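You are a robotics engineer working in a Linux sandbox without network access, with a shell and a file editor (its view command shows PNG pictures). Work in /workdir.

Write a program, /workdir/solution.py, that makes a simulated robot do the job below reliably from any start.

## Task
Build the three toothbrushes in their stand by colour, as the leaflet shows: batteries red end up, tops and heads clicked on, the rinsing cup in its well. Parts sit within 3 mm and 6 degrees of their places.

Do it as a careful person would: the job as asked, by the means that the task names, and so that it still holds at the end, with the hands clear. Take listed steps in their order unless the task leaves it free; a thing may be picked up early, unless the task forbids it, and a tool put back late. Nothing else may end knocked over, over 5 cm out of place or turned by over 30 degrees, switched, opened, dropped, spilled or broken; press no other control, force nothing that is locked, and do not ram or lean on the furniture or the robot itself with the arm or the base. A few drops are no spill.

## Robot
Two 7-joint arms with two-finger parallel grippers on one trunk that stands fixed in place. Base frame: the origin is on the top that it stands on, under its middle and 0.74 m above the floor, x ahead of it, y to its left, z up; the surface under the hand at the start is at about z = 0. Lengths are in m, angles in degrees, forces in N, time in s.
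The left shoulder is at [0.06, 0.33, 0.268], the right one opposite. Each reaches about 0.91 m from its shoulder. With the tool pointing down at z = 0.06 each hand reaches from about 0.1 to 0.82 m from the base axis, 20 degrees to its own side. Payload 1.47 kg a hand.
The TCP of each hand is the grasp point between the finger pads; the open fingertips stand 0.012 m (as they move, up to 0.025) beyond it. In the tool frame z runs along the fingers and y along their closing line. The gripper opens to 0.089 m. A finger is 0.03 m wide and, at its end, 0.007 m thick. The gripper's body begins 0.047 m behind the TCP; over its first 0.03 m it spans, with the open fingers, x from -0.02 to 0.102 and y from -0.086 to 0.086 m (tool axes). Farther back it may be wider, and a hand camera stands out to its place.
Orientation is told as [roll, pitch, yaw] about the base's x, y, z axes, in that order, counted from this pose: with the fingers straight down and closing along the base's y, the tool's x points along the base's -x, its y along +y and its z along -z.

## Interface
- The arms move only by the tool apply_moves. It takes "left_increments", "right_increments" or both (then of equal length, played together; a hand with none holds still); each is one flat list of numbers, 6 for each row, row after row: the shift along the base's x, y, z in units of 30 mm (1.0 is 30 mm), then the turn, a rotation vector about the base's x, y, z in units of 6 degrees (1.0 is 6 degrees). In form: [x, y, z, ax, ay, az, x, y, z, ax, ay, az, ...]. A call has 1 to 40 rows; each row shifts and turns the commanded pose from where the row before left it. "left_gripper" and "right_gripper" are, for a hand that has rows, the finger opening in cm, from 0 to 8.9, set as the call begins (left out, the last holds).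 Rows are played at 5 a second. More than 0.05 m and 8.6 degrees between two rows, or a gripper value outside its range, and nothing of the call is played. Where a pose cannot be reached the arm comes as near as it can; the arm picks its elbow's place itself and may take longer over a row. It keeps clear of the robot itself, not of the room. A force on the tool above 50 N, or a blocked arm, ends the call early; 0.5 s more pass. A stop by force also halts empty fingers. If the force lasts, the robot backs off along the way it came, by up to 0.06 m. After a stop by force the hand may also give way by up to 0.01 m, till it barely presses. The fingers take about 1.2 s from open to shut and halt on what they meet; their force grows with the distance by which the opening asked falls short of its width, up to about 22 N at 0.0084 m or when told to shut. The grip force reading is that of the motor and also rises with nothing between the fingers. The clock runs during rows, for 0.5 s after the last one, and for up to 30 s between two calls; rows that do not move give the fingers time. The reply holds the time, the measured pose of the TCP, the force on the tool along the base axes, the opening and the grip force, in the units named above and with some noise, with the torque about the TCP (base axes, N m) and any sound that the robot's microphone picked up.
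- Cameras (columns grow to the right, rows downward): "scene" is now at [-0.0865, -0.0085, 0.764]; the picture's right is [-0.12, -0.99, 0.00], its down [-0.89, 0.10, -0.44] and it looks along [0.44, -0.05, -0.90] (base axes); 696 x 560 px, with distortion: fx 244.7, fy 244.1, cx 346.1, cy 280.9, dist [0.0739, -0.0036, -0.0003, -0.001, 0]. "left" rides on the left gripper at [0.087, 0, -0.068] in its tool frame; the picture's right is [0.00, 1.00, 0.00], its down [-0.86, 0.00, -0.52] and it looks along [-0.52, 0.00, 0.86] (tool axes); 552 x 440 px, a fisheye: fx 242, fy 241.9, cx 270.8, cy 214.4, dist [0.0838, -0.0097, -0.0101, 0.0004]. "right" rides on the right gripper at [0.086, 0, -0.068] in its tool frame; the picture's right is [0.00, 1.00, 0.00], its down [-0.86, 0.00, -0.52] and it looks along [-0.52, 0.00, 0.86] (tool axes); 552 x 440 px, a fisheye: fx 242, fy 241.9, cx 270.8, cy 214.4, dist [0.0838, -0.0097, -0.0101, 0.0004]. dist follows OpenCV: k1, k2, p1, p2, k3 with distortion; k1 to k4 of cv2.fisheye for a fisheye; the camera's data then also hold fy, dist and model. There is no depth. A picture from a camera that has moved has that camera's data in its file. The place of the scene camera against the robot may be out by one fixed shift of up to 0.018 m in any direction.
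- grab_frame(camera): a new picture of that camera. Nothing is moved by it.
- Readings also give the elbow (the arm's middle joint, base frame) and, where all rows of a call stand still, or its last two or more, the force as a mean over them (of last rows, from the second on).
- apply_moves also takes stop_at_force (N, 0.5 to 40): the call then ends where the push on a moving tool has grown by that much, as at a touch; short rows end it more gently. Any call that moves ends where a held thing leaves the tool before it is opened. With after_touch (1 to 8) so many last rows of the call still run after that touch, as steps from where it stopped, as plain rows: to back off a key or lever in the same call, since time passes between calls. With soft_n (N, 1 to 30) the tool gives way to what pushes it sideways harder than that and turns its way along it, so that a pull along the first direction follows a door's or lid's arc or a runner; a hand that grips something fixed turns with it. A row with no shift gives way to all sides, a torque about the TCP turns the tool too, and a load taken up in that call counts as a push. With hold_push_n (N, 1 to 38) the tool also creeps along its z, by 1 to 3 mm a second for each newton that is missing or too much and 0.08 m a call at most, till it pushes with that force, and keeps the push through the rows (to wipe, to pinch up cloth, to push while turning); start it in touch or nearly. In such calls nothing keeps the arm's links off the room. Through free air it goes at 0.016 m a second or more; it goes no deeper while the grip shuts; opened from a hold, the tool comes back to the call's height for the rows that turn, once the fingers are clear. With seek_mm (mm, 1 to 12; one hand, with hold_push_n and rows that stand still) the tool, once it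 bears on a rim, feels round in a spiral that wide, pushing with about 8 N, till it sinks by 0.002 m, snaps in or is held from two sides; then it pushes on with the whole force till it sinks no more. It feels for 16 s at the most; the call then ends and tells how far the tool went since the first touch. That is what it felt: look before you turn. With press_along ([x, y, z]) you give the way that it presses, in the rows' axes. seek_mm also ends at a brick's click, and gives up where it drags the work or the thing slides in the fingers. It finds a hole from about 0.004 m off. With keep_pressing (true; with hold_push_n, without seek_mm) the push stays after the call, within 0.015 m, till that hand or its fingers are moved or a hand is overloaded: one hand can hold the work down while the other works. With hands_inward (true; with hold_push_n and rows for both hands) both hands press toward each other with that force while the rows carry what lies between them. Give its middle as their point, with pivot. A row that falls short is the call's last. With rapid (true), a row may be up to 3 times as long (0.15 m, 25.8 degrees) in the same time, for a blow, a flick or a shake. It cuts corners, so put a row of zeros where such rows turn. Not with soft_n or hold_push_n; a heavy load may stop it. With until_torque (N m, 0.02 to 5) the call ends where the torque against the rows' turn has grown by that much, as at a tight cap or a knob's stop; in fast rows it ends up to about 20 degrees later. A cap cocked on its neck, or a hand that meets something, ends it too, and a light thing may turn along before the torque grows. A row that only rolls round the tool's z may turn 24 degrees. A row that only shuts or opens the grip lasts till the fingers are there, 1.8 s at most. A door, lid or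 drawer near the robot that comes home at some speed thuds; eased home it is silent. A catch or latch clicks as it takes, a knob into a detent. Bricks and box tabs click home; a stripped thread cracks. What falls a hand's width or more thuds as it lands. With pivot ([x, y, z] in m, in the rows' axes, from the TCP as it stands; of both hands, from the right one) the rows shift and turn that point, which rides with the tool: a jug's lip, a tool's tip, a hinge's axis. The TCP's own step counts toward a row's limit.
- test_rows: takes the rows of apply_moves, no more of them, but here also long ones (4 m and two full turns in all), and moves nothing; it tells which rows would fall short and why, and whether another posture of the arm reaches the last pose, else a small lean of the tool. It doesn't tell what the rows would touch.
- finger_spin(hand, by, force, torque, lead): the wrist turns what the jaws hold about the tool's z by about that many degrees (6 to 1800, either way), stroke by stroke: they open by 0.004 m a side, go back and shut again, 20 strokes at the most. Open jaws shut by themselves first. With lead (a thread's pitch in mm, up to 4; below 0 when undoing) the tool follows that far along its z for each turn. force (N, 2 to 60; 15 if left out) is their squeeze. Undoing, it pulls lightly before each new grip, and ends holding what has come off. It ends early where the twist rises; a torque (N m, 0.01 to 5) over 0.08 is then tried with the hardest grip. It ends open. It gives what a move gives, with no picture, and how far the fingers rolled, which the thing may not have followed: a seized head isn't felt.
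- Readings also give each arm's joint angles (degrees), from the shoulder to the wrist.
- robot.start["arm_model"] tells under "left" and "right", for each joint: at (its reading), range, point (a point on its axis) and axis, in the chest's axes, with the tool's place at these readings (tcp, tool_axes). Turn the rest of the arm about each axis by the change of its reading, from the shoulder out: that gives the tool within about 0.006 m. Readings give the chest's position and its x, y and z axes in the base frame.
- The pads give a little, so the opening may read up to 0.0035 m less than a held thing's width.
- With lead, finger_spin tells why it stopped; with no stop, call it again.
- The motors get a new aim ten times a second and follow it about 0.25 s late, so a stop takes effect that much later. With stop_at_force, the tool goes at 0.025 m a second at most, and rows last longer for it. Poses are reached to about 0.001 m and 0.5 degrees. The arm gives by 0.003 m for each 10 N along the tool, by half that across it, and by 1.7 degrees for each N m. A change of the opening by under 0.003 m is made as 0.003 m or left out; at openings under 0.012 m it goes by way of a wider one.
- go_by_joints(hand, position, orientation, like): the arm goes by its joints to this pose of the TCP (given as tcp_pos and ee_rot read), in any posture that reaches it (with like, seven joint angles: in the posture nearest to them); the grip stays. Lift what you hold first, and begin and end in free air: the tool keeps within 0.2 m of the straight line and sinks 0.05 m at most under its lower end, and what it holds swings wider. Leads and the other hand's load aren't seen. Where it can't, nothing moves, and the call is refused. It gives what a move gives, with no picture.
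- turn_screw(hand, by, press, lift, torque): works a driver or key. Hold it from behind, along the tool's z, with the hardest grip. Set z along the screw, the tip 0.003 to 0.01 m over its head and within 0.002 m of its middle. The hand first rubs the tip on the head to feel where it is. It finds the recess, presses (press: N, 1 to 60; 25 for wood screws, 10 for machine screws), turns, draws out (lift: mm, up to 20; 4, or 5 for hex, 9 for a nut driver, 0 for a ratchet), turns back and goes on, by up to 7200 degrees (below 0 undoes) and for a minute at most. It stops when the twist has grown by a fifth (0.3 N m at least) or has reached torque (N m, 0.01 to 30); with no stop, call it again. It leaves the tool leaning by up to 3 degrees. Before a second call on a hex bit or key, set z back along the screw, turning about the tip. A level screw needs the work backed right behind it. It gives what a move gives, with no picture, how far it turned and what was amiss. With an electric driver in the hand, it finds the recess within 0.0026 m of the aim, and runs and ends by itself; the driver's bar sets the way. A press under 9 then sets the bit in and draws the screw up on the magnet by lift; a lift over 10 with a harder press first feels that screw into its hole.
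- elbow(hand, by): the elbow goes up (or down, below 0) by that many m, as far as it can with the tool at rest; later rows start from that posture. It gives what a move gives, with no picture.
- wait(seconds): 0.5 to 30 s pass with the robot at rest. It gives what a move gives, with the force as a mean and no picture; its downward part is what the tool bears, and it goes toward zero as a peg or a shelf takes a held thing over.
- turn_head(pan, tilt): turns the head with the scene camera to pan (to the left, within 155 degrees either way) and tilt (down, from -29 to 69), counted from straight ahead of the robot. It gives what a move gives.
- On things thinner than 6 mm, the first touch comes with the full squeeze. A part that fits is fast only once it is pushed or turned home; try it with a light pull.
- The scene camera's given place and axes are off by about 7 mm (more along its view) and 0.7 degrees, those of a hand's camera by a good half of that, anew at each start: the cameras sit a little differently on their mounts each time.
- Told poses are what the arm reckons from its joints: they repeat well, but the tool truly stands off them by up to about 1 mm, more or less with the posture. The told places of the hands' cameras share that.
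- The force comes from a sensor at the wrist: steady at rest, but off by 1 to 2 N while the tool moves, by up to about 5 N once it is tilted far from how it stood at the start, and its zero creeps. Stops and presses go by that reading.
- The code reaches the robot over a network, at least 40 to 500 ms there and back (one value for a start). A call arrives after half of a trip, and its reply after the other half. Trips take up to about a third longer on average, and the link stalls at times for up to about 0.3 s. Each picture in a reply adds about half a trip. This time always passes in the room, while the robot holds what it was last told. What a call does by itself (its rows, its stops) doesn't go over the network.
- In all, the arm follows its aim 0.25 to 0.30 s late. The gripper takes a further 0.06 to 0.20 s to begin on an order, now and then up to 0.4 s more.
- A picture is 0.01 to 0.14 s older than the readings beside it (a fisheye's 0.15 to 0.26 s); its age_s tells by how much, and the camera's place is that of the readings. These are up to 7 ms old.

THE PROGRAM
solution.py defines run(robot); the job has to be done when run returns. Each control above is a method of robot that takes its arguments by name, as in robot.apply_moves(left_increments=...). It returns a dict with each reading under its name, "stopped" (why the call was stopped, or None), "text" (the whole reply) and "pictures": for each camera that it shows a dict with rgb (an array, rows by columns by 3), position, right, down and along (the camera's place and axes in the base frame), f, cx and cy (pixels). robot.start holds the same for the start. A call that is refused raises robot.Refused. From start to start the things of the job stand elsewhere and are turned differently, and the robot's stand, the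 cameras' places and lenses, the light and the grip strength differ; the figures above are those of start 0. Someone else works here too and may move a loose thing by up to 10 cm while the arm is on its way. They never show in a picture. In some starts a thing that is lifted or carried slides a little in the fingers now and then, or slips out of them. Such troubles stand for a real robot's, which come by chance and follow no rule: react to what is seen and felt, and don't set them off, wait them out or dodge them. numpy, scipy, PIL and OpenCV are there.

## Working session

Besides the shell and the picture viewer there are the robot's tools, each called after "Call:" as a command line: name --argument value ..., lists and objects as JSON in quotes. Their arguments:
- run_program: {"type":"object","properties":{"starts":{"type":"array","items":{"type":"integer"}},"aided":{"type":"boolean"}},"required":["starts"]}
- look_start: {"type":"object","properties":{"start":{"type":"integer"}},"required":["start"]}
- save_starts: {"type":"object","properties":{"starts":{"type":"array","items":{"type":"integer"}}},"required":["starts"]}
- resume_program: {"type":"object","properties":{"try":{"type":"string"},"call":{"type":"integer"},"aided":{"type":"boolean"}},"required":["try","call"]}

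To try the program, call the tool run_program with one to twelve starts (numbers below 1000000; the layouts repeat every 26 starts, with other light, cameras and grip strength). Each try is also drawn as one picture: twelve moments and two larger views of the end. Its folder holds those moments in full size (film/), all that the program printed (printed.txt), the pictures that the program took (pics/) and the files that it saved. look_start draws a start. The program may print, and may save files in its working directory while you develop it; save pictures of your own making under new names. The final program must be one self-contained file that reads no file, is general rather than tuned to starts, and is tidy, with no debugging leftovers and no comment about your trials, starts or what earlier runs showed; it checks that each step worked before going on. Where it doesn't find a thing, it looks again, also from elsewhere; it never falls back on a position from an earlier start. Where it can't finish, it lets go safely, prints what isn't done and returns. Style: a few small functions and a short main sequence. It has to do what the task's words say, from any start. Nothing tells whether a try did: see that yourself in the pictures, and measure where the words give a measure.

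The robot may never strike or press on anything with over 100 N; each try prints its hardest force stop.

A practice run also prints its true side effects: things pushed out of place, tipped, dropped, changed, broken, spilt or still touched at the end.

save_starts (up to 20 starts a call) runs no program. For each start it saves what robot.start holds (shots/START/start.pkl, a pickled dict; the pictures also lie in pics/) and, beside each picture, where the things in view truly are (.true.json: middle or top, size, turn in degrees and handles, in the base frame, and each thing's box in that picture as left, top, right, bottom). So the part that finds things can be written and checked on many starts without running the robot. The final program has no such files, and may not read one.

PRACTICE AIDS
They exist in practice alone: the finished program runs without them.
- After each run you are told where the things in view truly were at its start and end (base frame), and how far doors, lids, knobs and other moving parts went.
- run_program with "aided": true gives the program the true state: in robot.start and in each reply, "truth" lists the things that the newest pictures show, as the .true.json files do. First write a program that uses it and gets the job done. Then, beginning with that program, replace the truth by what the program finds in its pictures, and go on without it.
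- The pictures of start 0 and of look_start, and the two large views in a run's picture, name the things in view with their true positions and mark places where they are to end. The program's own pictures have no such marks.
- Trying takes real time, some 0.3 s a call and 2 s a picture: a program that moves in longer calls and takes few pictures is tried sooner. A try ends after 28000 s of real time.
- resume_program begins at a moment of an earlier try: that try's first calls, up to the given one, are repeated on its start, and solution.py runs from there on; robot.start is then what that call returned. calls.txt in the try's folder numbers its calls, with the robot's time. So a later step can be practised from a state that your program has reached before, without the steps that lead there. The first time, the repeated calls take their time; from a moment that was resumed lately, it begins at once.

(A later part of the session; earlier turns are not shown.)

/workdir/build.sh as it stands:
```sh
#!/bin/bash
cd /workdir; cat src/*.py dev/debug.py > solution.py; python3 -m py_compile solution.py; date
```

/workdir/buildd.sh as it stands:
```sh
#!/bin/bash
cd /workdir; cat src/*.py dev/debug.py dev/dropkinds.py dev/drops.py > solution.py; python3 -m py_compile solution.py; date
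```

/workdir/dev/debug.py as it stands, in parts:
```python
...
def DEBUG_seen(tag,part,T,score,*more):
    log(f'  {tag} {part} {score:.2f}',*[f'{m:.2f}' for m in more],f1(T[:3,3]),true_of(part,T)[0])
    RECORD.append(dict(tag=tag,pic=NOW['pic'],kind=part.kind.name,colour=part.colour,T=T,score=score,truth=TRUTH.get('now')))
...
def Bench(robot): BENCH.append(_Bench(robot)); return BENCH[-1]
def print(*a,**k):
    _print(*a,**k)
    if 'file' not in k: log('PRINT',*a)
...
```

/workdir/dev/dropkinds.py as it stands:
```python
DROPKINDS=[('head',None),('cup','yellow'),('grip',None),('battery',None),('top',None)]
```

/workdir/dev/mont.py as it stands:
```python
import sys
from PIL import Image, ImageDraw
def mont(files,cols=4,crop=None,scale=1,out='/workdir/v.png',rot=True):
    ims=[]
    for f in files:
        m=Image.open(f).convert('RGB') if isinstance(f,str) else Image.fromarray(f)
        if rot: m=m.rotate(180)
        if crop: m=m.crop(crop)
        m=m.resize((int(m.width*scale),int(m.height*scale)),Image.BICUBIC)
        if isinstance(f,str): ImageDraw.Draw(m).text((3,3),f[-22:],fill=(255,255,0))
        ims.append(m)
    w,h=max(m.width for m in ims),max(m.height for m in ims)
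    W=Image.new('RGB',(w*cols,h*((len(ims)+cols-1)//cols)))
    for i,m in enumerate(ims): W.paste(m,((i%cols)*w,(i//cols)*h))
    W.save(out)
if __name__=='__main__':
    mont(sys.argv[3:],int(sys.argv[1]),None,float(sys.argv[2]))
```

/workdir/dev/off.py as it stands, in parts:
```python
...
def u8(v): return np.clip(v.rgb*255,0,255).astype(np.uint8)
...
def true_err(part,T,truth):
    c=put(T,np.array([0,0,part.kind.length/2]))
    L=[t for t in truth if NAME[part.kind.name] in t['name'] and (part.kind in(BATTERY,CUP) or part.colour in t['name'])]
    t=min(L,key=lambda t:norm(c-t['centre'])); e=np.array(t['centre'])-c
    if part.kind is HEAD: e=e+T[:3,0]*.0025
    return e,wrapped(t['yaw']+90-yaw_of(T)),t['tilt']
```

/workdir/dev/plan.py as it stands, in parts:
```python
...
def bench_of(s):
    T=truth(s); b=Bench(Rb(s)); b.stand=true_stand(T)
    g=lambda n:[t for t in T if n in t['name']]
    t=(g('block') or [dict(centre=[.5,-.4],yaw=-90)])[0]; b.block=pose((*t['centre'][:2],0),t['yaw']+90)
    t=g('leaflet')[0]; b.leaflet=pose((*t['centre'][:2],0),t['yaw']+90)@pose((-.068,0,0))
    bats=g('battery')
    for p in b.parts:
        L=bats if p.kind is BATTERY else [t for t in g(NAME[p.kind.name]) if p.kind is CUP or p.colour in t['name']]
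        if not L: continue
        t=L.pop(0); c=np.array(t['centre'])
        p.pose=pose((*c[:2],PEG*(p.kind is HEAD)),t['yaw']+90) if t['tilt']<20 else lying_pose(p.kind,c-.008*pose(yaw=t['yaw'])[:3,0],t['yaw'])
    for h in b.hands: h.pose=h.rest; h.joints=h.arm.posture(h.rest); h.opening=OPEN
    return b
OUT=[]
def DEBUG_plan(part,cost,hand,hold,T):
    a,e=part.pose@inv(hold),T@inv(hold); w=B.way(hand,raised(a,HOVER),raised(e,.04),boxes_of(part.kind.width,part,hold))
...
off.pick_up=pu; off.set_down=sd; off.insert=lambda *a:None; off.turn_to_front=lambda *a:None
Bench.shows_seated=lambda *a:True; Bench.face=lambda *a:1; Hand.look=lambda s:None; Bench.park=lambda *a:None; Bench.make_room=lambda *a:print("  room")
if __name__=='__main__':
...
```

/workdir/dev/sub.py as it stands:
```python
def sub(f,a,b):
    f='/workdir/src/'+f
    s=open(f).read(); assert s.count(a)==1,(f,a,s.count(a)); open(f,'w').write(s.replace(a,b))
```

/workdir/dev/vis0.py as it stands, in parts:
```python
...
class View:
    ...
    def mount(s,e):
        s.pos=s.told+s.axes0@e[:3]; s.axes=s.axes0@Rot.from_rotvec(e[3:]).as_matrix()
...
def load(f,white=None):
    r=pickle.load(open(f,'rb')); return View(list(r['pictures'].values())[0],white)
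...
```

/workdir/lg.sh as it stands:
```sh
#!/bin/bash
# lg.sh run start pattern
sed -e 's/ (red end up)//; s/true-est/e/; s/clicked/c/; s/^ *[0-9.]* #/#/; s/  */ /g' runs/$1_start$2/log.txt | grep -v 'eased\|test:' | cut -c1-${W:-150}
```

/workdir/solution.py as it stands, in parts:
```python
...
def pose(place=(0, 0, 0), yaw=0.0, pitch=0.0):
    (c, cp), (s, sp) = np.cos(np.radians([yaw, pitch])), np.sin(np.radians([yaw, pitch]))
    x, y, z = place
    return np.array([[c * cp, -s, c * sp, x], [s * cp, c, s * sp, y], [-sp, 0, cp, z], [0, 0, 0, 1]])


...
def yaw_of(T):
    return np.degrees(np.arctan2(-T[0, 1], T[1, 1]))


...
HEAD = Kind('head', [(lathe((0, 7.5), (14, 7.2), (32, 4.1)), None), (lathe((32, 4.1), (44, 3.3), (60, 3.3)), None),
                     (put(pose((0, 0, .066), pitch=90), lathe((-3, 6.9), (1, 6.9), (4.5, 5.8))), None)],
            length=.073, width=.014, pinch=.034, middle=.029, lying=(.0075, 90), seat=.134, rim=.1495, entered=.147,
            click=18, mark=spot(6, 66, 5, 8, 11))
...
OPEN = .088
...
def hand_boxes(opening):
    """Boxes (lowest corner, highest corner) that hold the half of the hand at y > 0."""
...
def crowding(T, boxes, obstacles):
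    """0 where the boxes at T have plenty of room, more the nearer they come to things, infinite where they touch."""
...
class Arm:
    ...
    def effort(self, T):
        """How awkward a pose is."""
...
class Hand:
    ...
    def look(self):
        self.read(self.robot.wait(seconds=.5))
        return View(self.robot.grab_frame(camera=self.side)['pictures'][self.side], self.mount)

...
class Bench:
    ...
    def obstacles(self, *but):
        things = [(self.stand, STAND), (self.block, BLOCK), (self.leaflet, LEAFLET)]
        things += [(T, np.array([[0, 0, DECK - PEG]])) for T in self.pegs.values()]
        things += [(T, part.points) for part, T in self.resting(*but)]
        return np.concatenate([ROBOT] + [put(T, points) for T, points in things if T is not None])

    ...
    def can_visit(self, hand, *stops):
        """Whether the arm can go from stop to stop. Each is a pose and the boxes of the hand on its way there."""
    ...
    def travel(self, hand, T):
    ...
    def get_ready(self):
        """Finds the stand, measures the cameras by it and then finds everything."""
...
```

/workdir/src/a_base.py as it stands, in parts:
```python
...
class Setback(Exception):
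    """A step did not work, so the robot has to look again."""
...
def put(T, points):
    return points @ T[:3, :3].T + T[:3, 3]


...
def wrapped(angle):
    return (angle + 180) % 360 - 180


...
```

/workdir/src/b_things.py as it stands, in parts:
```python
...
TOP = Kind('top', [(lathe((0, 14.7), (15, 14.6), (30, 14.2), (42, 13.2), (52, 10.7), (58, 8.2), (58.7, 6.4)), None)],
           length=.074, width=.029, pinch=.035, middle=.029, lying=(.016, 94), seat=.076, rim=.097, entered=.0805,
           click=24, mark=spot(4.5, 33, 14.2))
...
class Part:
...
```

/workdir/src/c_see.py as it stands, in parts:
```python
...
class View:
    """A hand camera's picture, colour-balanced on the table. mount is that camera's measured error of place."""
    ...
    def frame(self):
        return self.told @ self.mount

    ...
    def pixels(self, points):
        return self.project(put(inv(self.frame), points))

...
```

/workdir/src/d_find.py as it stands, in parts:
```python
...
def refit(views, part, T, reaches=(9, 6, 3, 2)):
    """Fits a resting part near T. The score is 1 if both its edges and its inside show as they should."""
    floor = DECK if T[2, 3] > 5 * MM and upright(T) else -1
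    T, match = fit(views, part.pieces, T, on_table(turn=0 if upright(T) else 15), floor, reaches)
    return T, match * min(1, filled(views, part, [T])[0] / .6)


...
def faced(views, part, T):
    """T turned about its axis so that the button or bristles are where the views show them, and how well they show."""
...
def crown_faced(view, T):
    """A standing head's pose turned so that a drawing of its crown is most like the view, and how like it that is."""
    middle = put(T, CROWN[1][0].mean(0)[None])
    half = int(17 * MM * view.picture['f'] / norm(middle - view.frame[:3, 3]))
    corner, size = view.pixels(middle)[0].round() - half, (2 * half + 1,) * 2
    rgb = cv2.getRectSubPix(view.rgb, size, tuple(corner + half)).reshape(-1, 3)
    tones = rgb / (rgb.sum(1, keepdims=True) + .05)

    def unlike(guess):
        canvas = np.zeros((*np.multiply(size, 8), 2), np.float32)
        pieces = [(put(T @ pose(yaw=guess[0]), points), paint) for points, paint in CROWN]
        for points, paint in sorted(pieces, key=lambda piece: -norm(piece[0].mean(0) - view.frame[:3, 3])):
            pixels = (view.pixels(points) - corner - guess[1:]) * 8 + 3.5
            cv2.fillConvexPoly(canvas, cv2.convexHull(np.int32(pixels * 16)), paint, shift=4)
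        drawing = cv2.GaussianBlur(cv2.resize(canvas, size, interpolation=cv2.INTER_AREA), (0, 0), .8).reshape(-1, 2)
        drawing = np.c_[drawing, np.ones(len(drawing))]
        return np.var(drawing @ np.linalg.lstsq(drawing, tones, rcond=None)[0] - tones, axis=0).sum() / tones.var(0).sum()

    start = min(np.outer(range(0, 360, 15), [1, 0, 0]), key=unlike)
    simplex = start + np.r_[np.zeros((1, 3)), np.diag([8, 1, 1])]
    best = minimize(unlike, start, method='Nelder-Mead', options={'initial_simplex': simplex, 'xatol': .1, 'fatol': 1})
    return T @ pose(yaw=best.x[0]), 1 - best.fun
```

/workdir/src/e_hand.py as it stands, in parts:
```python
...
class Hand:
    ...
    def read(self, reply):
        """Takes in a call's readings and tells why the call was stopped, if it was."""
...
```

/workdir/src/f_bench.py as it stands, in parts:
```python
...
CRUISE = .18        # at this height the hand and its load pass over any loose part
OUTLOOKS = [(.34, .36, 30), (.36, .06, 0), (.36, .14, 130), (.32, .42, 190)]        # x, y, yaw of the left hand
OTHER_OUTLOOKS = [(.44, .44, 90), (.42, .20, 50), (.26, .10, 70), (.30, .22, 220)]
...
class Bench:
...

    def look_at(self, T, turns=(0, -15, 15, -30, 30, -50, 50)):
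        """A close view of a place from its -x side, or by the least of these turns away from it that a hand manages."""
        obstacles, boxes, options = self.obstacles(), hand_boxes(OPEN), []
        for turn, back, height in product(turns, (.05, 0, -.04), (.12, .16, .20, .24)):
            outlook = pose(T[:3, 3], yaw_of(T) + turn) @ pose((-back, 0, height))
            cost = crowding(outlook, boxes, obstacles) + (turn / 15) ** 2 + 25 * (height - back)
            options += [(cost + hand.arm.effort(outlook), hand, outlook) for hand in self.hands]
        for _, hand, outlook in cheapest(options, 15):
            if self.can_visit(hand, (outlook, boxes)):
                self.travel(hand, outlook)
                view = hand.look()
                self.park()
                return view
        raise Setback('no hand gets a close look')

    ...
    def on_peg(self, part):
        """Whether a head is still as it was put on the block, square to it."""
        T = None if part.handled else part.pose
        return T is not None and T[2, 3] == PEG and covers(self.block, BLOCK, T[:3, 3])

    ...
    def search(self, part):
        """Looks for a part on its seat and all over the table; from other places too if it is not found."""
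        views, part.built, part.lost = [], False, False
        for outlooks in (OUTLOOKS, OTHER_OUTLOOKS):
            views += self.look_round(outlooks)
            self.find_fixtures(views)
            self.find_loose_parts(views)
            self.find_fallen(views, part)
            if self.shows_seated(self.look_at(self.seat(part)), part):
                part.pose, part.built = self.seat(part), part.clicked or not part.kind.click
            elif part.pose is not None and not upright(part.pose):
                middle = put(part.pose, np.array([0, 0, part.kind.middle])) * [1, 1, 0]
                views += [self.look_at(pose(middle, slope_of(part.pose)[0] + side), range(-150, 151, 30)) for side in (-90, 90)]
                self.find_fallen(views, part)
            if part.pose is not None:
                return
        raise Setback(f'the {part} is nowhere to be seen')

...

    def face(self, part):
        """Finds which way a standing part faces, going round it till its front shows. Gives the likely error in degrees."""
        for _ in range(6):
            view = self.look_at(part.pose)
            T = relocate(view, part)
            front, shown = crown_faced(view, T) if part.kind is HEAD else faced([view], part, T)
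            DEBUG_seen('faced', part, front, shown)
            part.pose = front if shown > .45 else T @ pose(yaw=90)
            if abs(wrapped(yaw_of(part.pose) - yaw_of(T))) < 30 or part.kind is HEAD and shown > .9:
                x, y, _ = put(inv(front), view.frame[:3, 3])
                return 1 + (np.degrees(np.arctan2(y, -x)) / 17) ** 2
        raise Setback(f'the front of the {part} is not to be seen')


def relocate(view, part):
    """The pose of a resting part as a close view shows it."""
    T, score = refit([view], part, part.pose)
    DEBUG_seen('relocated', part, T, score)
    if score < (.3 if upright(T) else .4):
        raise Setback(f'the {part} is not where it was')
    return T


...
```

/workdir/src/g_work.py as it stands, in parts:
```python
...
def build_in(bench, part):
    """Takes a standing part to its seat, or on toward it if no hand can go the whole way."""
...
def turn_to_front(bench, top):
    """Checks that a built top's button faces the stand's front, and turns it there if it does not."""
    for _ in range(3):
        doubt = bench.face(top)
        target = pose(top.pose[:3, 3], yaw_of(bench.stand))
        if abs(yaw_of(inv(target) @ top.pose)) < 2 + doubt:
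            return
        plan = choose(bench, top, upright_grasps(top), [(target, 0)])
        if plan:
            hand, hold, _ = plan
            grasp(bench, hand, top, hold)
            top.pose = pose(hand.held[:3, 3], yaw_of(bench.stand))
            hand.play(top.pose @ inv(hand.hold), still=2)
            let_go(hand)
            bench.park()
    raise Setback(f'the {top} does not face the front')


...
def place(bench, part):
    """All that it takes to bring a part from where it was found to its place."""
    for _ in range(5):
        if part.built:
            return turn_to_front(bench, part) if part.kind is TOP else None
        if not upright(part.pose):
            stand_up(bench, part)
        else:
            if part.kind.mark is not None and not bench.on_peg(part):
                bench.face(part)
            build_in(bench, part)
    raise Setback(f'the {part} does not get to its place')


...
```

```bash
cd /workdir && ./lg.sh 035 47 | grep 'green head\|net slide' | tail -12; cat > dev/x_face.py <<'EOF'

def _run(robot):
    bench=Bench(robot); bench.get_ready(); out=[]
    rng=np.random.default_rng(int(robot.start['left_tcp_pos'][0]*1e4))
    for part in bench.parts:
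        if part.kind is HEAD and part.pose is not None:
            for back,height in ((-.087,.09),(-.06,.09),(-.04,.10),(-.087,.12),(.05,.12)):
                for _ in range(8):
                    turn=rng.uniform(-180,180); T=pose(part.pose[:3,3],yaw_of(part.pose)+turn)@pose((-back,0,height))
                    hand=bench.hands[1]
                    if crowding(T,hand_boxes(OPEN),bench.obstacles())<3 and hand.arm.effort(T)<6 and bench.can_visit(hand,(T,hand_boxes(OPEN))):
                        bench.travel(hand,T); v=hand.look()
                        out.append(dict(picture=v.picture,mount=hand.mount.copy(),T=part.pose,colour=part.colour,back=back,height=height,turn=turn,truth=TRUTH['now'])); break
    pickle.dump(out,open('faces.pkl','wb'))
EOF
cat src/*.py dev/debug.py dev/x_face.py > solution.py
```

```text
#807 PRINT the green head has slid in the fingers and may have turned; looking again
#809 PLAN green head right cost 0.6 from (22.2 -2.0 28.6) tw -134 p -0 to (35.9 0.1 4.6) tw -132 p 0
#844 fallen green head 0.91 taken False (359.6 1.0 -0.5) (0.0 0.0) e (2.0 3.4 -0.0) tilt 0 dyaw 105
#844 found green head (359.6 1.1 0.0) (0.0 0.0) e (-0.7 -0.4 -0.5) tilt 0 dyaw -31
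#851 seated green head 0.00 0.00 (225.7 -25.4 134.0) e (132.8 26.7 -134.5) tilt 0 dyaw -15
#860 relocated green head 0.76 (359.7 1.3 0.0) e (-0.8 -0.6 -0.5) tilt 0 dyaw -31
#860 faced green head 0.79 (359.7 1.3 0.0) e (-1.2 0.5 -0.5) tilt 0 dyaw -4
#861 PLAN green head right cost 2.6 from (36.0 0.1 4.4) tw 44 p -0 to (22.6 -2.5 17.8) tw 46 p -0
#867 relocated green head 0.69 (360.6 1.8 0.0) e (-2.1 0.0 -0.5) tilt 0 dyaw -4
#883 net slide -0.1
#896 seated green head 0.64 0.38 (225.9 -25.1 133.4) e (-1.3 0.4 1.1) tilt 0 dyaw -4
#947 seated green head 0.69 0.21 (226.5 -25.0 133.6) e (-1.9 0.4 0.9) tilt 0 dyaw -4
```

Call:
run_program --starts '[47,71,60,56,59,43]' --aided true

```text
start 47: the program ran to its end; ended at 250 s after 167 calls; force stops 0; side effects: none; picture: runs/036_start47/film.png
truly, at the start (base frame, m): toothbrush stand middle [0.235, -0.046, 0.015], turned 106.0 degrees; rinsing cup middle [0.264, -0.375, 0.041], turned 64.0 degrees; blue brush grip middle [0.428, 0.286, 0.037], turned 15.0 degrees; battery middle [0.376, -0.126, 0.025], turned -95.0 degrees; pink brush grip middle [0.487, 0.164, 0.037], turned 138.0 degrees; battery middle [0.388, -0.027, 0.025], turned 152.0 degrees; green brush grip middle [0.308, 0.388, 0.037], turned 119.0 degrees; battery middle [0.364, 0.081, 0.025], turned -160.0 degrees; blue motor top middle [0.415, 0.17, 0.037], turned -50.0 degrees; blue brush head middle [0.473, -0.304, 0.054], turned -98.0 degrees; pink motor top middle [0.452, 0.073, 0.014], turned -145.0 degrees; pink brush head middle [0.466, -0.354, 0.054], turned -98.0 degrees; green motor top middle [0.324, 0.237, 0.014], turned 1.0 degrees; green brush head middle [0.48, -0.255, 0.054], turned -98.0 degrees; leaflet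 middle [0.639, -0.028, 0.133], turned -85.0 degrees; parts block middle [0.447, -0.3, 0.016], turned -98.0 degrees
truly, at the end (base frame, m): toothbrush stand middle [0.235, -0.046, 0.015], turned 106.0 degrees; rinsing cup middle [0.264, -0.375, 0.041], turned 64.0 degrees; blue brush grip middle [0.428, 0.286, 0.037], turned 15.0 degrees; battery middle [0.376, -0.126, 0.025], turned -95.0 degrees; pink brush grip middle [0.487, 0.164, 0.037], turned 138.0 degrees; battery middle [0.388, -0.027, 0.025], turned 152.0 degrees; green brush grip middle [0.308, 0.388, 0.037], turned 119.0 degrees; battery middle [0.364, 0.081, 0.025], turned -160.0 degrees; blue motor top middle [0.415, 0.17, 0.037], turned -50.0 degrees; blue brush head middle [0.473, -0.304, 0.054], turned -98.0 degrees; pink motor top middle [0.452, 0.073, 0.014], turned -145.0 degrees; pink brush head middle [0.466, -0.354, 0.054], turned -98.0 degrees; green motor top middle [0.324, 0.237, 0.014], turned 1.0 degrees; green brush head middle [0.48, -0.255, 0.054], turned -98.0 degrees; parts block middle [0.447, -0.3, 0.016], turned -98.0 degrees; leaflet middle [0.639, -0.028, 0.133], turned -85.0 degrees

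start 71: the program ran to its end; ended at 218 s after 165 calls; force stops 0; side effects: none; picture: runs/036_start71/film.png
truly, at the start (base frame, m): toothbrush stand middle [0.273, 0.11, 0.015], turned 134.0 degrees; rinsing cup middle [0.135, -0.193, 0.041], turned 158.0 degrees; blue brush grip middle [0.453, 0.239, 0.037], turned -173.0 degrees; battery middle [0.292, -0.084, 0.025], turned -147.0 degrees; pink brush grip middle [0.192, 0.379, 0.037], turned -141.0 degrees; battery middle [0.238, -0.059, 0.025], turned -41.0 degrees; green brush grip middle [0.285, 0.316, 0.037], turned 105.0 degrees; battery middle [0.339, -0.292, 0.025], turned -5.0 degrees; blue motor top middle [0.416, 0.482, 0.014], turned -61.0 degrees; blue brush head middle [0.497, -0.168, 0.054], turned -96.0 degrees; pink motor top middle [0.391, 0.302, 0.014], turned 179.0 degrees; pink brush head middle [0.492, -0.218, 0.054], turned -96.0 degrees; green motor top middle [0.438, 0.415, 0.014], turned 89.0 degrees; green brush head middle [0.503, -0.119, 0.054], turned -96.0 degrees; parts block middle [0.471, -0.166, 0.016], turned -96.0 degrees; leaflet middle [0.66, 0.094, 0.133], turned -91.0 degrees
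truly, at the end (base frame, m): toothbrush stand middle [0.273, 0.11, 0.015], turned 134.0 degrees; rinsing cup middle [0.135, -0.193, 0.041], turned 158.0 degrees; blue brush grip middle [0.453, 0.239, 0.037], turned -173.0 degrees; battery middle [0.292, -0.084, 0.025], turned -147.0 degrees; pink brush grip middle [0.192, 0.379, 0.037], turned -141.0 degrees; battery middle [0.238, -0.059, 0.025], turned -41.0 degrees; green brush grip middle [0.285, 0.316, 0.037], turned 105.0 degrees; battery middle [0.339, -0.292, 0.025], turned -5.0 degrees; blue motor top middle [0.416, 0.482, 0.014], turned -61.0 degrees; blue brush head middle [0.497, -0.168, 0.054], turned -96.0 degrees; pink motor top middle [0.391, 0.302, 0.014], turned 179.0 degrees; pink brush head middle [0.492, -0.218, 0.054], turned -96.0 degrees; green motor top middle [0.438, 0.415, 0.014], turned 89.0 degrees; green brush head middle [0.503, -0.119, 0.054], turned -96.0 degrees; parts block middle [0.471, -0.166, 0.016], turned -96.0 degrees; leaflet middle [0.66, 0.094, 0.133], turned -91.0 degrees

start 60: the program ran to its end; ended at 222 s after 167 calls; force stops 0; side effects: none; picture: runs/036_start60/film.png
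truly, at the start (base frame, m): toothbrush stand middle [0.226, 0.132, 0.015], turned 140.0 degrees; rinsing cup middle [0.336, -0.335, 0.041], turned -132.0 degrees; blue brush grip middle [0.336, 0.304, 0.037], turned -108.0 degrees; battery middle [0.125, -0.179, 0.025], turned 115.0 degrees; pink brush grip middle [0.497, 0.326, 0.037], turned 91.0 degrees; battery middle [0.521, -0.064, 0.025], turned -38.0 degrees; green brush grip middle [0.232, 0.499, 0.037], turned -99.0 degrees; battery middle [0.406, 0.051, 0.025], turned 66.0 degrees; blue motor top middle [0.48, 0.404, 0.014], turned 138.0 degrees; blue brush head middle [0.408, -0.183, 0.054], turned -99.0 degrees; pink motor top middle [0.446, 0.233, 0.014], turned 105.0 degrees; pink brush head middle [0.4, -0.232, 0.054], turned -99.0 degrees; green motor top middle [0.361, 0.382, 0.014], turned -116.0 degrees; green brush head middle [0.416, -0.133, 0.054], turned -99.0 degrees; leaflet middle [0.66, 0.115, 0.133], turned -90.0 degrees; parts block middle [0.382, -0.179, 0.016], turned -99.0 degrees
truly, at the end (base frame, m): toothbrush stand middle [0.226, 0.132, 0.015], turned 140.0 degrees; rinsing cup middle [0.336, -0.335, 0.041], turned -132.0 degrees; blue brush grip middle [0.336, 0.304, 0.037], turned -108.0 degrees; battery middle [0.125, -0.179, 0.025], turned 115.0 degrees; pink brush grip middle [0.497, 0.326, 0.037], turned 91.0 degrees; battery middle [0.521, -0.064, 0.025], turned -38.0 degrees; green brush grip middle [0.232, 0.499, 0.037], turned -99.0 degrees; battery middle [0.406, 0.051, 0.025], turned 66.0 degrees; blue motor top middle [0.48, 0.404, 0.014], turned 138.0 degrees; blue brush head middle [0.408, -0.183, 0.054], turned -99.0 degrees; pink motor top middle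 [0.446, 0.233, 0.014], turned 105.0 degrees; pink brush head middle [0.4, -0.232, 0.054], turned -99.0 degrees; green motor top middle [0.361, 0.382, 0.014], turned -116.0 degrees; green brush head middle [0.416, -0.133, 0.054], turned -99.0 degrees; parts block middle [0.382, -0.179, 0.016], turned -99.0 degrees; leaflet middle [0.66, 0.115, 0.133], turned -90.0 degrees

start 56: the program ran to its end; ended at 210 s after 167 calls; force stops 0; side effects: none; picture: runs/036_start56/film.png
truly, at the start (base frame, m): toothbrush stand middle [0.198, -0.062, 0.015], turned 14.0 degrees; rinsing cup middle [0.129, -0.43, 0.041], turned -29.0 degrees; blue brush grip middle [0.223, 0.061, 0.037], turned -29.0 degrees; battery middle [0.532, -0.085, 0.025], turned 5.0 degrees; pink brush grip middle [0.384, 0.004, 0.037], turned -16.0 degrees; battery middle [0.419, -0.346, 0.025], turned -155.0 degrees; green brush grip middle [0.479, 0.204, 0.037], turned 177.0 degrees; battery middle [0.327, -0.202, 0.025], turned -99.0 degrees; blue motor top middle [0.402, 0.274, 0.014], turned 41.0 degrees; blue brush head middle [0.535, -0.282, 0.054], turned -101.0 degrees; pink motor top middle [0.351, 0.079, 0.014], turned -52.0 degrees; pink brush head middle [0.525, -0.331, 0.054], turned -101.0 degrees; green motor top middle [0.3, 0.132, 0.014], turned 106.0 degrees; green brush head middle [0.544, -0.232, 0.054], turned -101.0 degrees; leaflet middle [0.663, 0.066, 0.133], turned -89.0 degrees; parts block middle [0.509, -0.277, 0.016], turned -101.0 degrees
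truly, at the end (base frame, m): toothbrush stand middle [0.198, -0.062, 0.015], turned 14.0 degrees; rinsing cup middle [0.129, -0.43, 0.041], turned -29.0 degrees; blue brush grip middle [0.223, 0.061, 0.037], turned -29.0 degrees; battery middle [0.532, -0.085, 0.025], turned 5.0 degrees; pink brush grip middle [0.384, 0.004, 0.037], turned -16.0 degrees; battery middle [0.419, -0.346, 0.025], turned -155.0 degrees; green brush grip middle [0.479, 0.204, 0.037], turned 177.0 degrees; battery middle [0.327, -0.202, 0.025], turned -99.0 degrees; blue motor top middle [0.402, 0.274, 0.014], turned 41.0 degrees; blue brush head middle [0.535, -0.282, 0.054], turned -101.0 degrees; pink motor top middle [0.351, 0.079, 0.014], turned -52.0 degrees; pink brush head middle [0.525, -0.331, 0.054], turned -101.0 degrees; green motor top middle [0.3, 0.132, 0.014], turned 106.0 degrees; green brush head middle [0.544, -0.232, 0.054], turned -101.0 degrees; parts block middle [0.509, -0.277, 0.016], turned -101.0 degrees; leaflet middle [0.663, 0.066, 0.133], turned -89.0 degrees

start 59: the program ran to its end; ended at 219 s after 164 calls; force stops 0; side effects: none; picture: runs/036_start59/film.png
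truly, at the start (base frame, m): toothbrush stand middle [0.379, -0.165, 0.015], turned -164.0 degrees; rinsing cup middle [0.296, -0.53, 0.041], turned -140.0 degrees; blue brush grip middle [0.173, 0.225, 0.037], turned 125.0 degrees; battery middle [0.334, -0.339, 0.025], turned -34.0 degrees; pink brush grip middle [0.389, 0.078, 0.037], turned -15.0 degrees; battery middle [0.238, -0.44, 0.025], turned -83.0 degrees; green brush grip middle [0.265, 0.286, 0.037], turned 129.0 degrees; battery middle [0.212, -0.207, 0.025], turned 54.0 degrees; blue motor top middle [0.47, 0.2, 0.014], turned -3.0 degrees; blue brush head middle [0.462, -0.42, 0.054], turned -99.0 degrees; pink motor top middle [0.306, -0.021, 0.037], turned -87.0 degrees; pink brush head middle [0.454, -0.47, 0.054], turned -99.0 degrees; green motor top middle [0.319, 0.035, 0.037], turned -76.0 degrees; green brush head middle [0.469, -0.371, 0.054], turned -99.0 degrees; leaflet middle [0.651, -0.159, 0.133], turned -86.0 degrees; parts block middle [0.436, -0.416, 0.016], turned -99.0 degrees
truly, at the end (base frame, m): toothbrush stand middle [0.379, -0.165, 0.015], turned -164.0 degrees; rinsing cup middle [0.296, -0.53, 0.041], turned -140.0 degrees; blue brush grip middle [0.173, 0.225, 0.037], turned 125.0 degrees; battery middle [0.334, -0.339, 0.025], turned -34.0 degrees; pink brush grip middle [0.389, 0.078, 0.037], turned -15.0 degrees; battery middle [0.238, -0.44, 0.025], turned -83.0 degrees; green brush grip middle [0.265, 0.286, 0.037], turned 129.0 degrees; battery middle [0.212, -0.207, 0.025], turned 54.0 degrees; blue motor top middle [0.47, 0.2, 0.014], turned -3.0 degrees; blue brush head middle [0.462, -0.42, 0.054], turned -99.0 degrees; pink motor top middle [0.306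, -0.021, 0.037], turned -87.0 degrees; pink brush head middle [0.454, -0.47, 0.054], turned -99.0 degrees; green motor top middle [0.319, 0.035, 0.037], turned -76.0 degrees; green brush head middle [0.469, -0.371, 0.054], turned -99.0 degrees; parts block middle [0.436, -0.416, 0.016], turned -99.0 degrees; leaflet middle [0.651, -0.159, 0.133], turned -86.0 degrees

start 43: the program ran to its end; ended at 197 s after 167 calls; force stops 0; side effects: none; picture: runs/036_start43/film.png
truly, at the start (base frame, m): toothbrush stand middle [0.23, -0.027, 0.015], turned -37.0 degrees; rinsing cup middle [0.185, -0.378, 0.041], turned -91.0 degrees; blue brush grip middle [0.44, 0.195, 0.037], turned 126.0 degrees; battery middle [0.473, 0.06, 0.025], turned -56.0 degrees; pink brush grip middle [0.302, 0.299, 0.037], turned 150.0 degrees; battery middle [0.45, -0.11, 0.025], turned 64.0 degrees; green brush grip middle [0.483, -0.017, 0.037], turned -119.0 degrees; battery middle [0.467, -0.329, 0.025], turned -87.0 degrees; blue motor top middle [0.552, 0.199, 0.014], turned -98.0 degrees; blue brush head middle [0.439, -0.311, 0.054], turned -106.0 degrees; pink motor top middle [0.36, 0.129, 0.014], turned -167.0 degrees; pink brush head middle [0.426, -0.359, 0.054], turned -106.0 degrees; green motor top middle [0.372, 0.212, 0.014], turned -112.0 degrees; green brush head middle [0.453, -0.263, 0.054], turned -106.0 degrees; parts block middle [0.414, -0.304, 0.016], turned -106.0 degrees; leaflet middle [0.666, -0.09, 0.133], turned -87.0 degrees
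truly, at the end (base frame, m): toothbrush stand middle [0.23, -0.027, 0.015], turned -37.0 degrees; rinsing cup middle [0.185, -0.378, 0.041], turned -91.0 degrees; blue brush grip middle [0.44, 0.195, 0.037], turned 126.0 degrees; battery middle [0.473, 0.06, 0.025], turned -56.0 degrees; pink brush grip middle [0.302, 0.299, 0.037], turned 150.0 degrees; battery middle [0.45, -0.11, 0.025], turned 64.0 degrees; green brush grip middle [0.483, -0.017, 0.037], turned -119.0 degrees; battery middle [0.467, -0.329, 0.025], turned -87.0 degrees; blue motor top middle [0.552, 0.199, 0.014], turned -98.0 degrees; blue brush head middle [0.439, -0.311, 0.054], turned -106.0 degrees; pink motor top middle [0.36, 0.129, 0.014], turned -167.0 degrees; pink brush head middle [0.426, -0.359, 0.054], turned -106.0 degrees; green motor top middle [0.372, 0.212, 0.014], turned -112.0 degrees; green brush head middle [0.453, -0.263, 0.054], turned -106.0 degrees; parts block middle [0.414, -0.304, 0.016], turned -106.0 degrees; leaflet middle [0.666, -0.09, 0.133], turned -87.0 degrees
```

```bash
cd /workdir && ./build.sh && cd dev && cat > t40.py <<'EOF'
from off import *
import off
off.DEBUG_seen=lambda *a:None
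D=sum((pickle.load(open(f,'rb')) for f in sorted(glob.glob('/workdir/runs/036_*/faces.pkl'))),[])
E={}; ims=[]
for o in D:
    v=View(o['picture'],o['mount'].copy()); p=Part(HEAD,o['colour'],o['T']@pose(yaw=np.random.default_rng(int(o['turn']*100)%1000).uniform(0,360)))
    T,s0=refit([v],p,p.pose); F,s=crown_faced(v,T); dy=true_err(p,F,o['truth'])[1]
    E.setdefault((o['back'],o['height']),[]).append((dy,s,s0))
    if o['back']==-.087 and o['height']==.09 and len(ims)<12:
        c=v.pixels(put(o['T'],np.array([[0,0,.066]])))[0]; ims.append(cv2.resize(cv2.getRectSubPix(u8(v),(100,100),tuple(c)),None,fx=2.5,fy=2.5,interpolation=cv2.INTER_CUBIC))
for k,e in E.items():
    e=np.array(e); print(k,'rms',np.sqrt((e[:,0]**2).mean()).round(1),np.sort(e[:,0]).round(1),'score',np.percentile(e[:,1],[0,20,50]),'refit',np.percentile(e[:,2],[0,20,50]))
mont(ims,4)
EOF
python3 t40.py
```

```text
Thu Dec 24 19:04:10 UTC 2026
(-0.087, 0.09) rms 30.6 [-1.2 -0.6 -0.6 -0.6 -0.6 -0.4 -0.3 -0.  -0.   0.1  0.1  0.2  0.6  0.6  0.6  0.7 86.  97.2] score [0.59 0.69 0.86] refit [0.15 0.33 0.43]
(-0.06, 0.09) rms 19.7 [-83.5  -0.9  -0.7  -0.7  -0.4  -0.3  -0.2  -0.    0.3   0.4   0.4   0.6   0.6   0.7   0.8   0.8   2.1   2.9] score [0.29 0.53 0.64] refit [0.2  0.28 0.39]
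(-0.04, 0.1) rms 2.2 [-4.4 -3.9 -3.1 -3.  -2.5 -1.8 -1.4 -1.1 -0.9 -0.2  0.1  0.1  0.2  0.5  1.   1.5  2.7  3.6] score [0.2  0.44 0.6 ] refit [0.29 0.47 0.52]
(-0.087, 0.12) rms 28.6 [-86.9 -84.5  -1.3  -0.6  -0.6  -0.5  -0.2  -0.2  -0.1   0.1   0.1   0.1   0.2   0.3   0.4   0.5   0.5   1.5] score [0.64 0.81 0.91] refit [0.27 0.35 0.43]
(0.05, 0.12) rms 59.4 [-176.5   -4.    -3.2   -2.7   -2.3   -1.8   -1.6   -1.5   -1.5    0.9    1.6    1.7    2.     2.3    2.6    3.1   17.9  178.7] score [0.24 0.42 0.78] refit [0.55 0.65 0.76]
```

View /workdir/v.png

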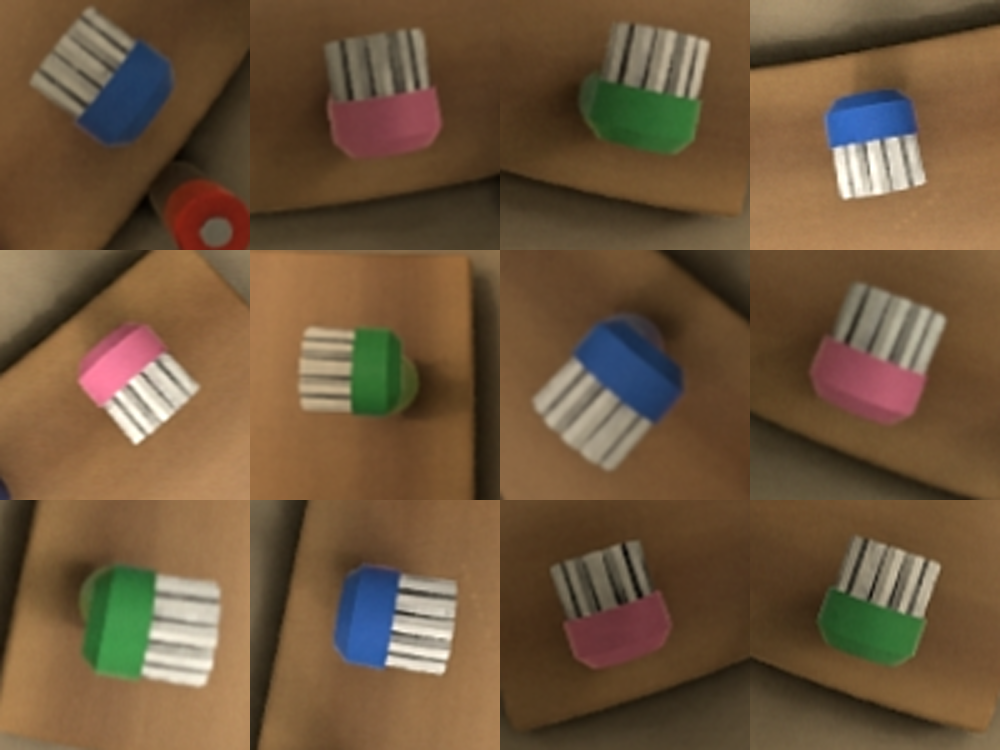

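```bash
cd /workdir/dev && python3 - <<'EOF'
from sub import sub
sub('d_find.py', """    start = min(np.outer(range(0, 360, 15), [1, 0, 0]), key=unlike)
""", """    start = min(np.array(list(product(range(0, 360, 20), *[[-.18 * half, 0, .18 * half]] * 2))), key=unlike)
""")
EOF
cat > t41.py <<'EOF'
from off import *
D=sum((pickle.load(open(f,'rb')) for f in sorted(glob.glob('/workdir/runs/036_*/faces.pkl'))),[])
E={}; rng=np.random.default_rng(0); t=time.time(); n=0
for o in D:
  if o['back']<-.07:
   for k in range(3):
    v=View(o['picture'],o['mount'].copy()); p=Part(HEAD,o['colour'],o['T']@pose((*rng.normal(0,.002,2),0),rng.uniform(0,360)))
    F,s=crown_faced(v,p.pose); dy=true_err(p,F,o['truth'])[1]; n+=1
    E.setdefault((o['back'],o['height']),[]).append((dy,s))
for k,e in E.items():
    e=np.array(e); print(k,'rms',np.sqrt((e[:,0]**2).mean()).round(1),np.percentile(abs(e[:,0]),[50,90,100]),'score',np.percentile(e[:,1],[0,5,20,50]),e[abs(e[:,0])>2])
print((time.time()-t)/n)
EOF
python3 t41.py
```

```text
(-0.087, 0.09) rms 73.2 [  0.61 178.9  179.95] score [0.53 0.61 0.69 0.87] [[-178.76    0.93]
 [ 178.9     0.79]
 [ 179.13    0.94]
 [ 178.81    0.89]
 [ 179.09    0.84]
 [-178.89    0.9 ]
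 [ 179.49    0.93]
 [ 179.95    0.69]
 [ 179.81    0.9 ]]
(-0.087, 0.12) rms 55.6 [  0.38  60.78 179.98] score [0.7  0.74 0.84 0.92] [[  86.28    0.7 ]
 [-179.06    0.95]
 [-179.98    0.95]
 [ 179.19    0.88]
 [-176.96    0.91]
 [-177.7     0.91]]
0.39296143143265333
```

```bash
cd /workdir/dev && python3 - <<'EOF'
from sub import sub
sub('d_find.py', """        drawing = np.c_[drawing, np.ones(len(drawing))]
        return np.var(drawing @ np.linalg.lstsq(drawing, tones, rcond=None)[0] - tones, axis=0).sum() / tones.var(0).sum()
""", """        drawing = np.c_[drawing, 1 - drawing.sum(1)]
        body, bristles, _ = paints = np.linalg.lstsq(drawing, tones, rcond=None)[0]
        return (drawing @ paints - tones).var(0).sum() / tones.var(0).sum() + (np.ptp(bristles) > .6 * np.ptp(body))
""")
EOF
python3 t41.py
```

```text
(-0.087, 0.09) rms 26.8 [  0.46   1.06 178.15] score [0.21 0.6  0.69 0.87] [[-83.38   0.69]
 [178.15   0.21]]
(-0.087, 0.12) rms 15.4 [ 0.35  0.89 81.39] score [0.69 0.74 0.84 0.92] [[ 81.39   0.69]
 [-78.04   0.72]]
0.5588478357703598
```

```bash
cd /workdir/dev && python3 - <<'EOF'
from sub import sub
sub('d_find.py', """    start = min(np.array(list(product(range(0, 360, 20), *[[-.18 * half, 0, .18 * half]] * 2))), key=unlike)
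    simplex = start + np.r_[np.zeros((1, 3)), np.diag([8, 1, 1])]
    best = minimize(unlike, start, method='Nelder-Mead', options={'initial_simplex': simplex, 'xatol': .1, 'fatol': 1})
""", """    def refined(start):
        simplex = start + np.r_[np.zeros((1, 3)), np.diag([10, 2, 2])]
        return minimize(unlike, start, method='Nelder-Mead', options={'initial_simplex': simplex, 'xatol': .1, 'fatol': 1})

    shifts = np.linspace(-.3, .3, 5) * half
    starts = sorted(np.array(list(product(range(0, 360, 30), shifts, shifts))), key=unlike)
    best = min(map(refined, starts[:5]), key=lambda result: result.fun)
""")
EOF
sed -i 's/rng.normal(0,.002,2)/rng.normal(0,.0025,2)/' t41.py; python3 t41.py
```

```text
(-0.087, 0.09) rms 12.8 [ 0.53  1.07 93.64] score [0.31 0.6  0.69 0.87] [[-93.64   0.31]]
(-0.087, 0.12) rms 0.5 [0.37 0.89 1.36] score [0.72 0.77 0.84 0.93] []
1.334363826998958
```

```bash
cd /workdir/dev && python3 - <<'EOF'
from sub import sub
sub('f_bench.py', """    def look_at(self, T, turns=(0, -15, 15, -30, 30, -50, 50)):
""", """    def look_at(self, T, turns=(0, -15, 15, -30, 30, -50, 50), backs=(.05, 0, -.04)):
""")
sub('f_bench.py', "product(turns, (.05, 0, -.04), (.12,", "product(turns, backs, (.12,")
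sub('f_bench.py', "range(-150, 151, 30)) for side", "ANY_SIDE) for side")
sub('f_bench.py', "OUTLOOKS = [(.34, .36, 30)", "ANY_SIDE = range(-150, 181, 30)\nOUTLOOKS = [(.34, .36, 30)")
s=open('../src/f_bench.py').read()
a,b=s.index("    def face(self, part):"),s.index("\n\ndef relocate")
s=s[:a]+'''    def face_top(self, top):
        """Finds which way a standing top faces, going round it till its button shows. Gives the likely error in degrees."""
        for _ in range(6):
            view = self.look_at(top.pose)
            T = relocate(view, top)
            front, shown = faced([view], top, T)
            DEBUG_seen('faced', top, front, shown)
            top.pose = front if shown > .45 else T @ pose(yaw=90)
            if abs(wrapped(yaw_of(top.pose) - yaw_of(T))) < 30:
                x, y, _ = put(inv(front), view.frame[:3, 3])
                return 1 + (np.degrees(np.arctan2(y, -x)) / 17) ** 2
        raise Setback(f'the button of the {top} is not to be seen')

    def face_head(self, head):
        """Finds which way a standing head faces, with the camera straight above it."""
        head.pose, likeness = crown_faced(self.look_at(head.pose, ANY_SIDE, backs=[-.087]), head.pose)
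        DEBUG_seen('faced', head, head.pose, likeness)
        if likeness < .55:
            raise Setback(f'the bristles of the {head} are not to be seen')
'''+s[b:]
open('../src/f_bench.py','w').write(s)
sub('g_work.py', "doubt = bench.face(top)", "doubt = bench.face_top(top)")
sub('g_work.py', """        else:
            if part.kind.mark is not None and not bench.on_peg(part):
                bench.face(part)
            build_in(bench, part)
""", """            continue
        if part.kind is TOP:
            bench.face_top(part)
        elif part.kind is HEAD and not bench.on_peg(part):
            bench.face_head(part)
        build_in(bench, part)
""")
EOF
sed -i 's/Bench.face=lambda \*a:1/Bench.face_top=Bench.face_head=lambda *a:1/' plan.py
echo "DROPKINDS=[('head','blue'),('head','green')]" > dropkinds.py; cd .. && ./buildd.sh
```

```text
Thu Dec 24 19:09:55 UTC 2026
```

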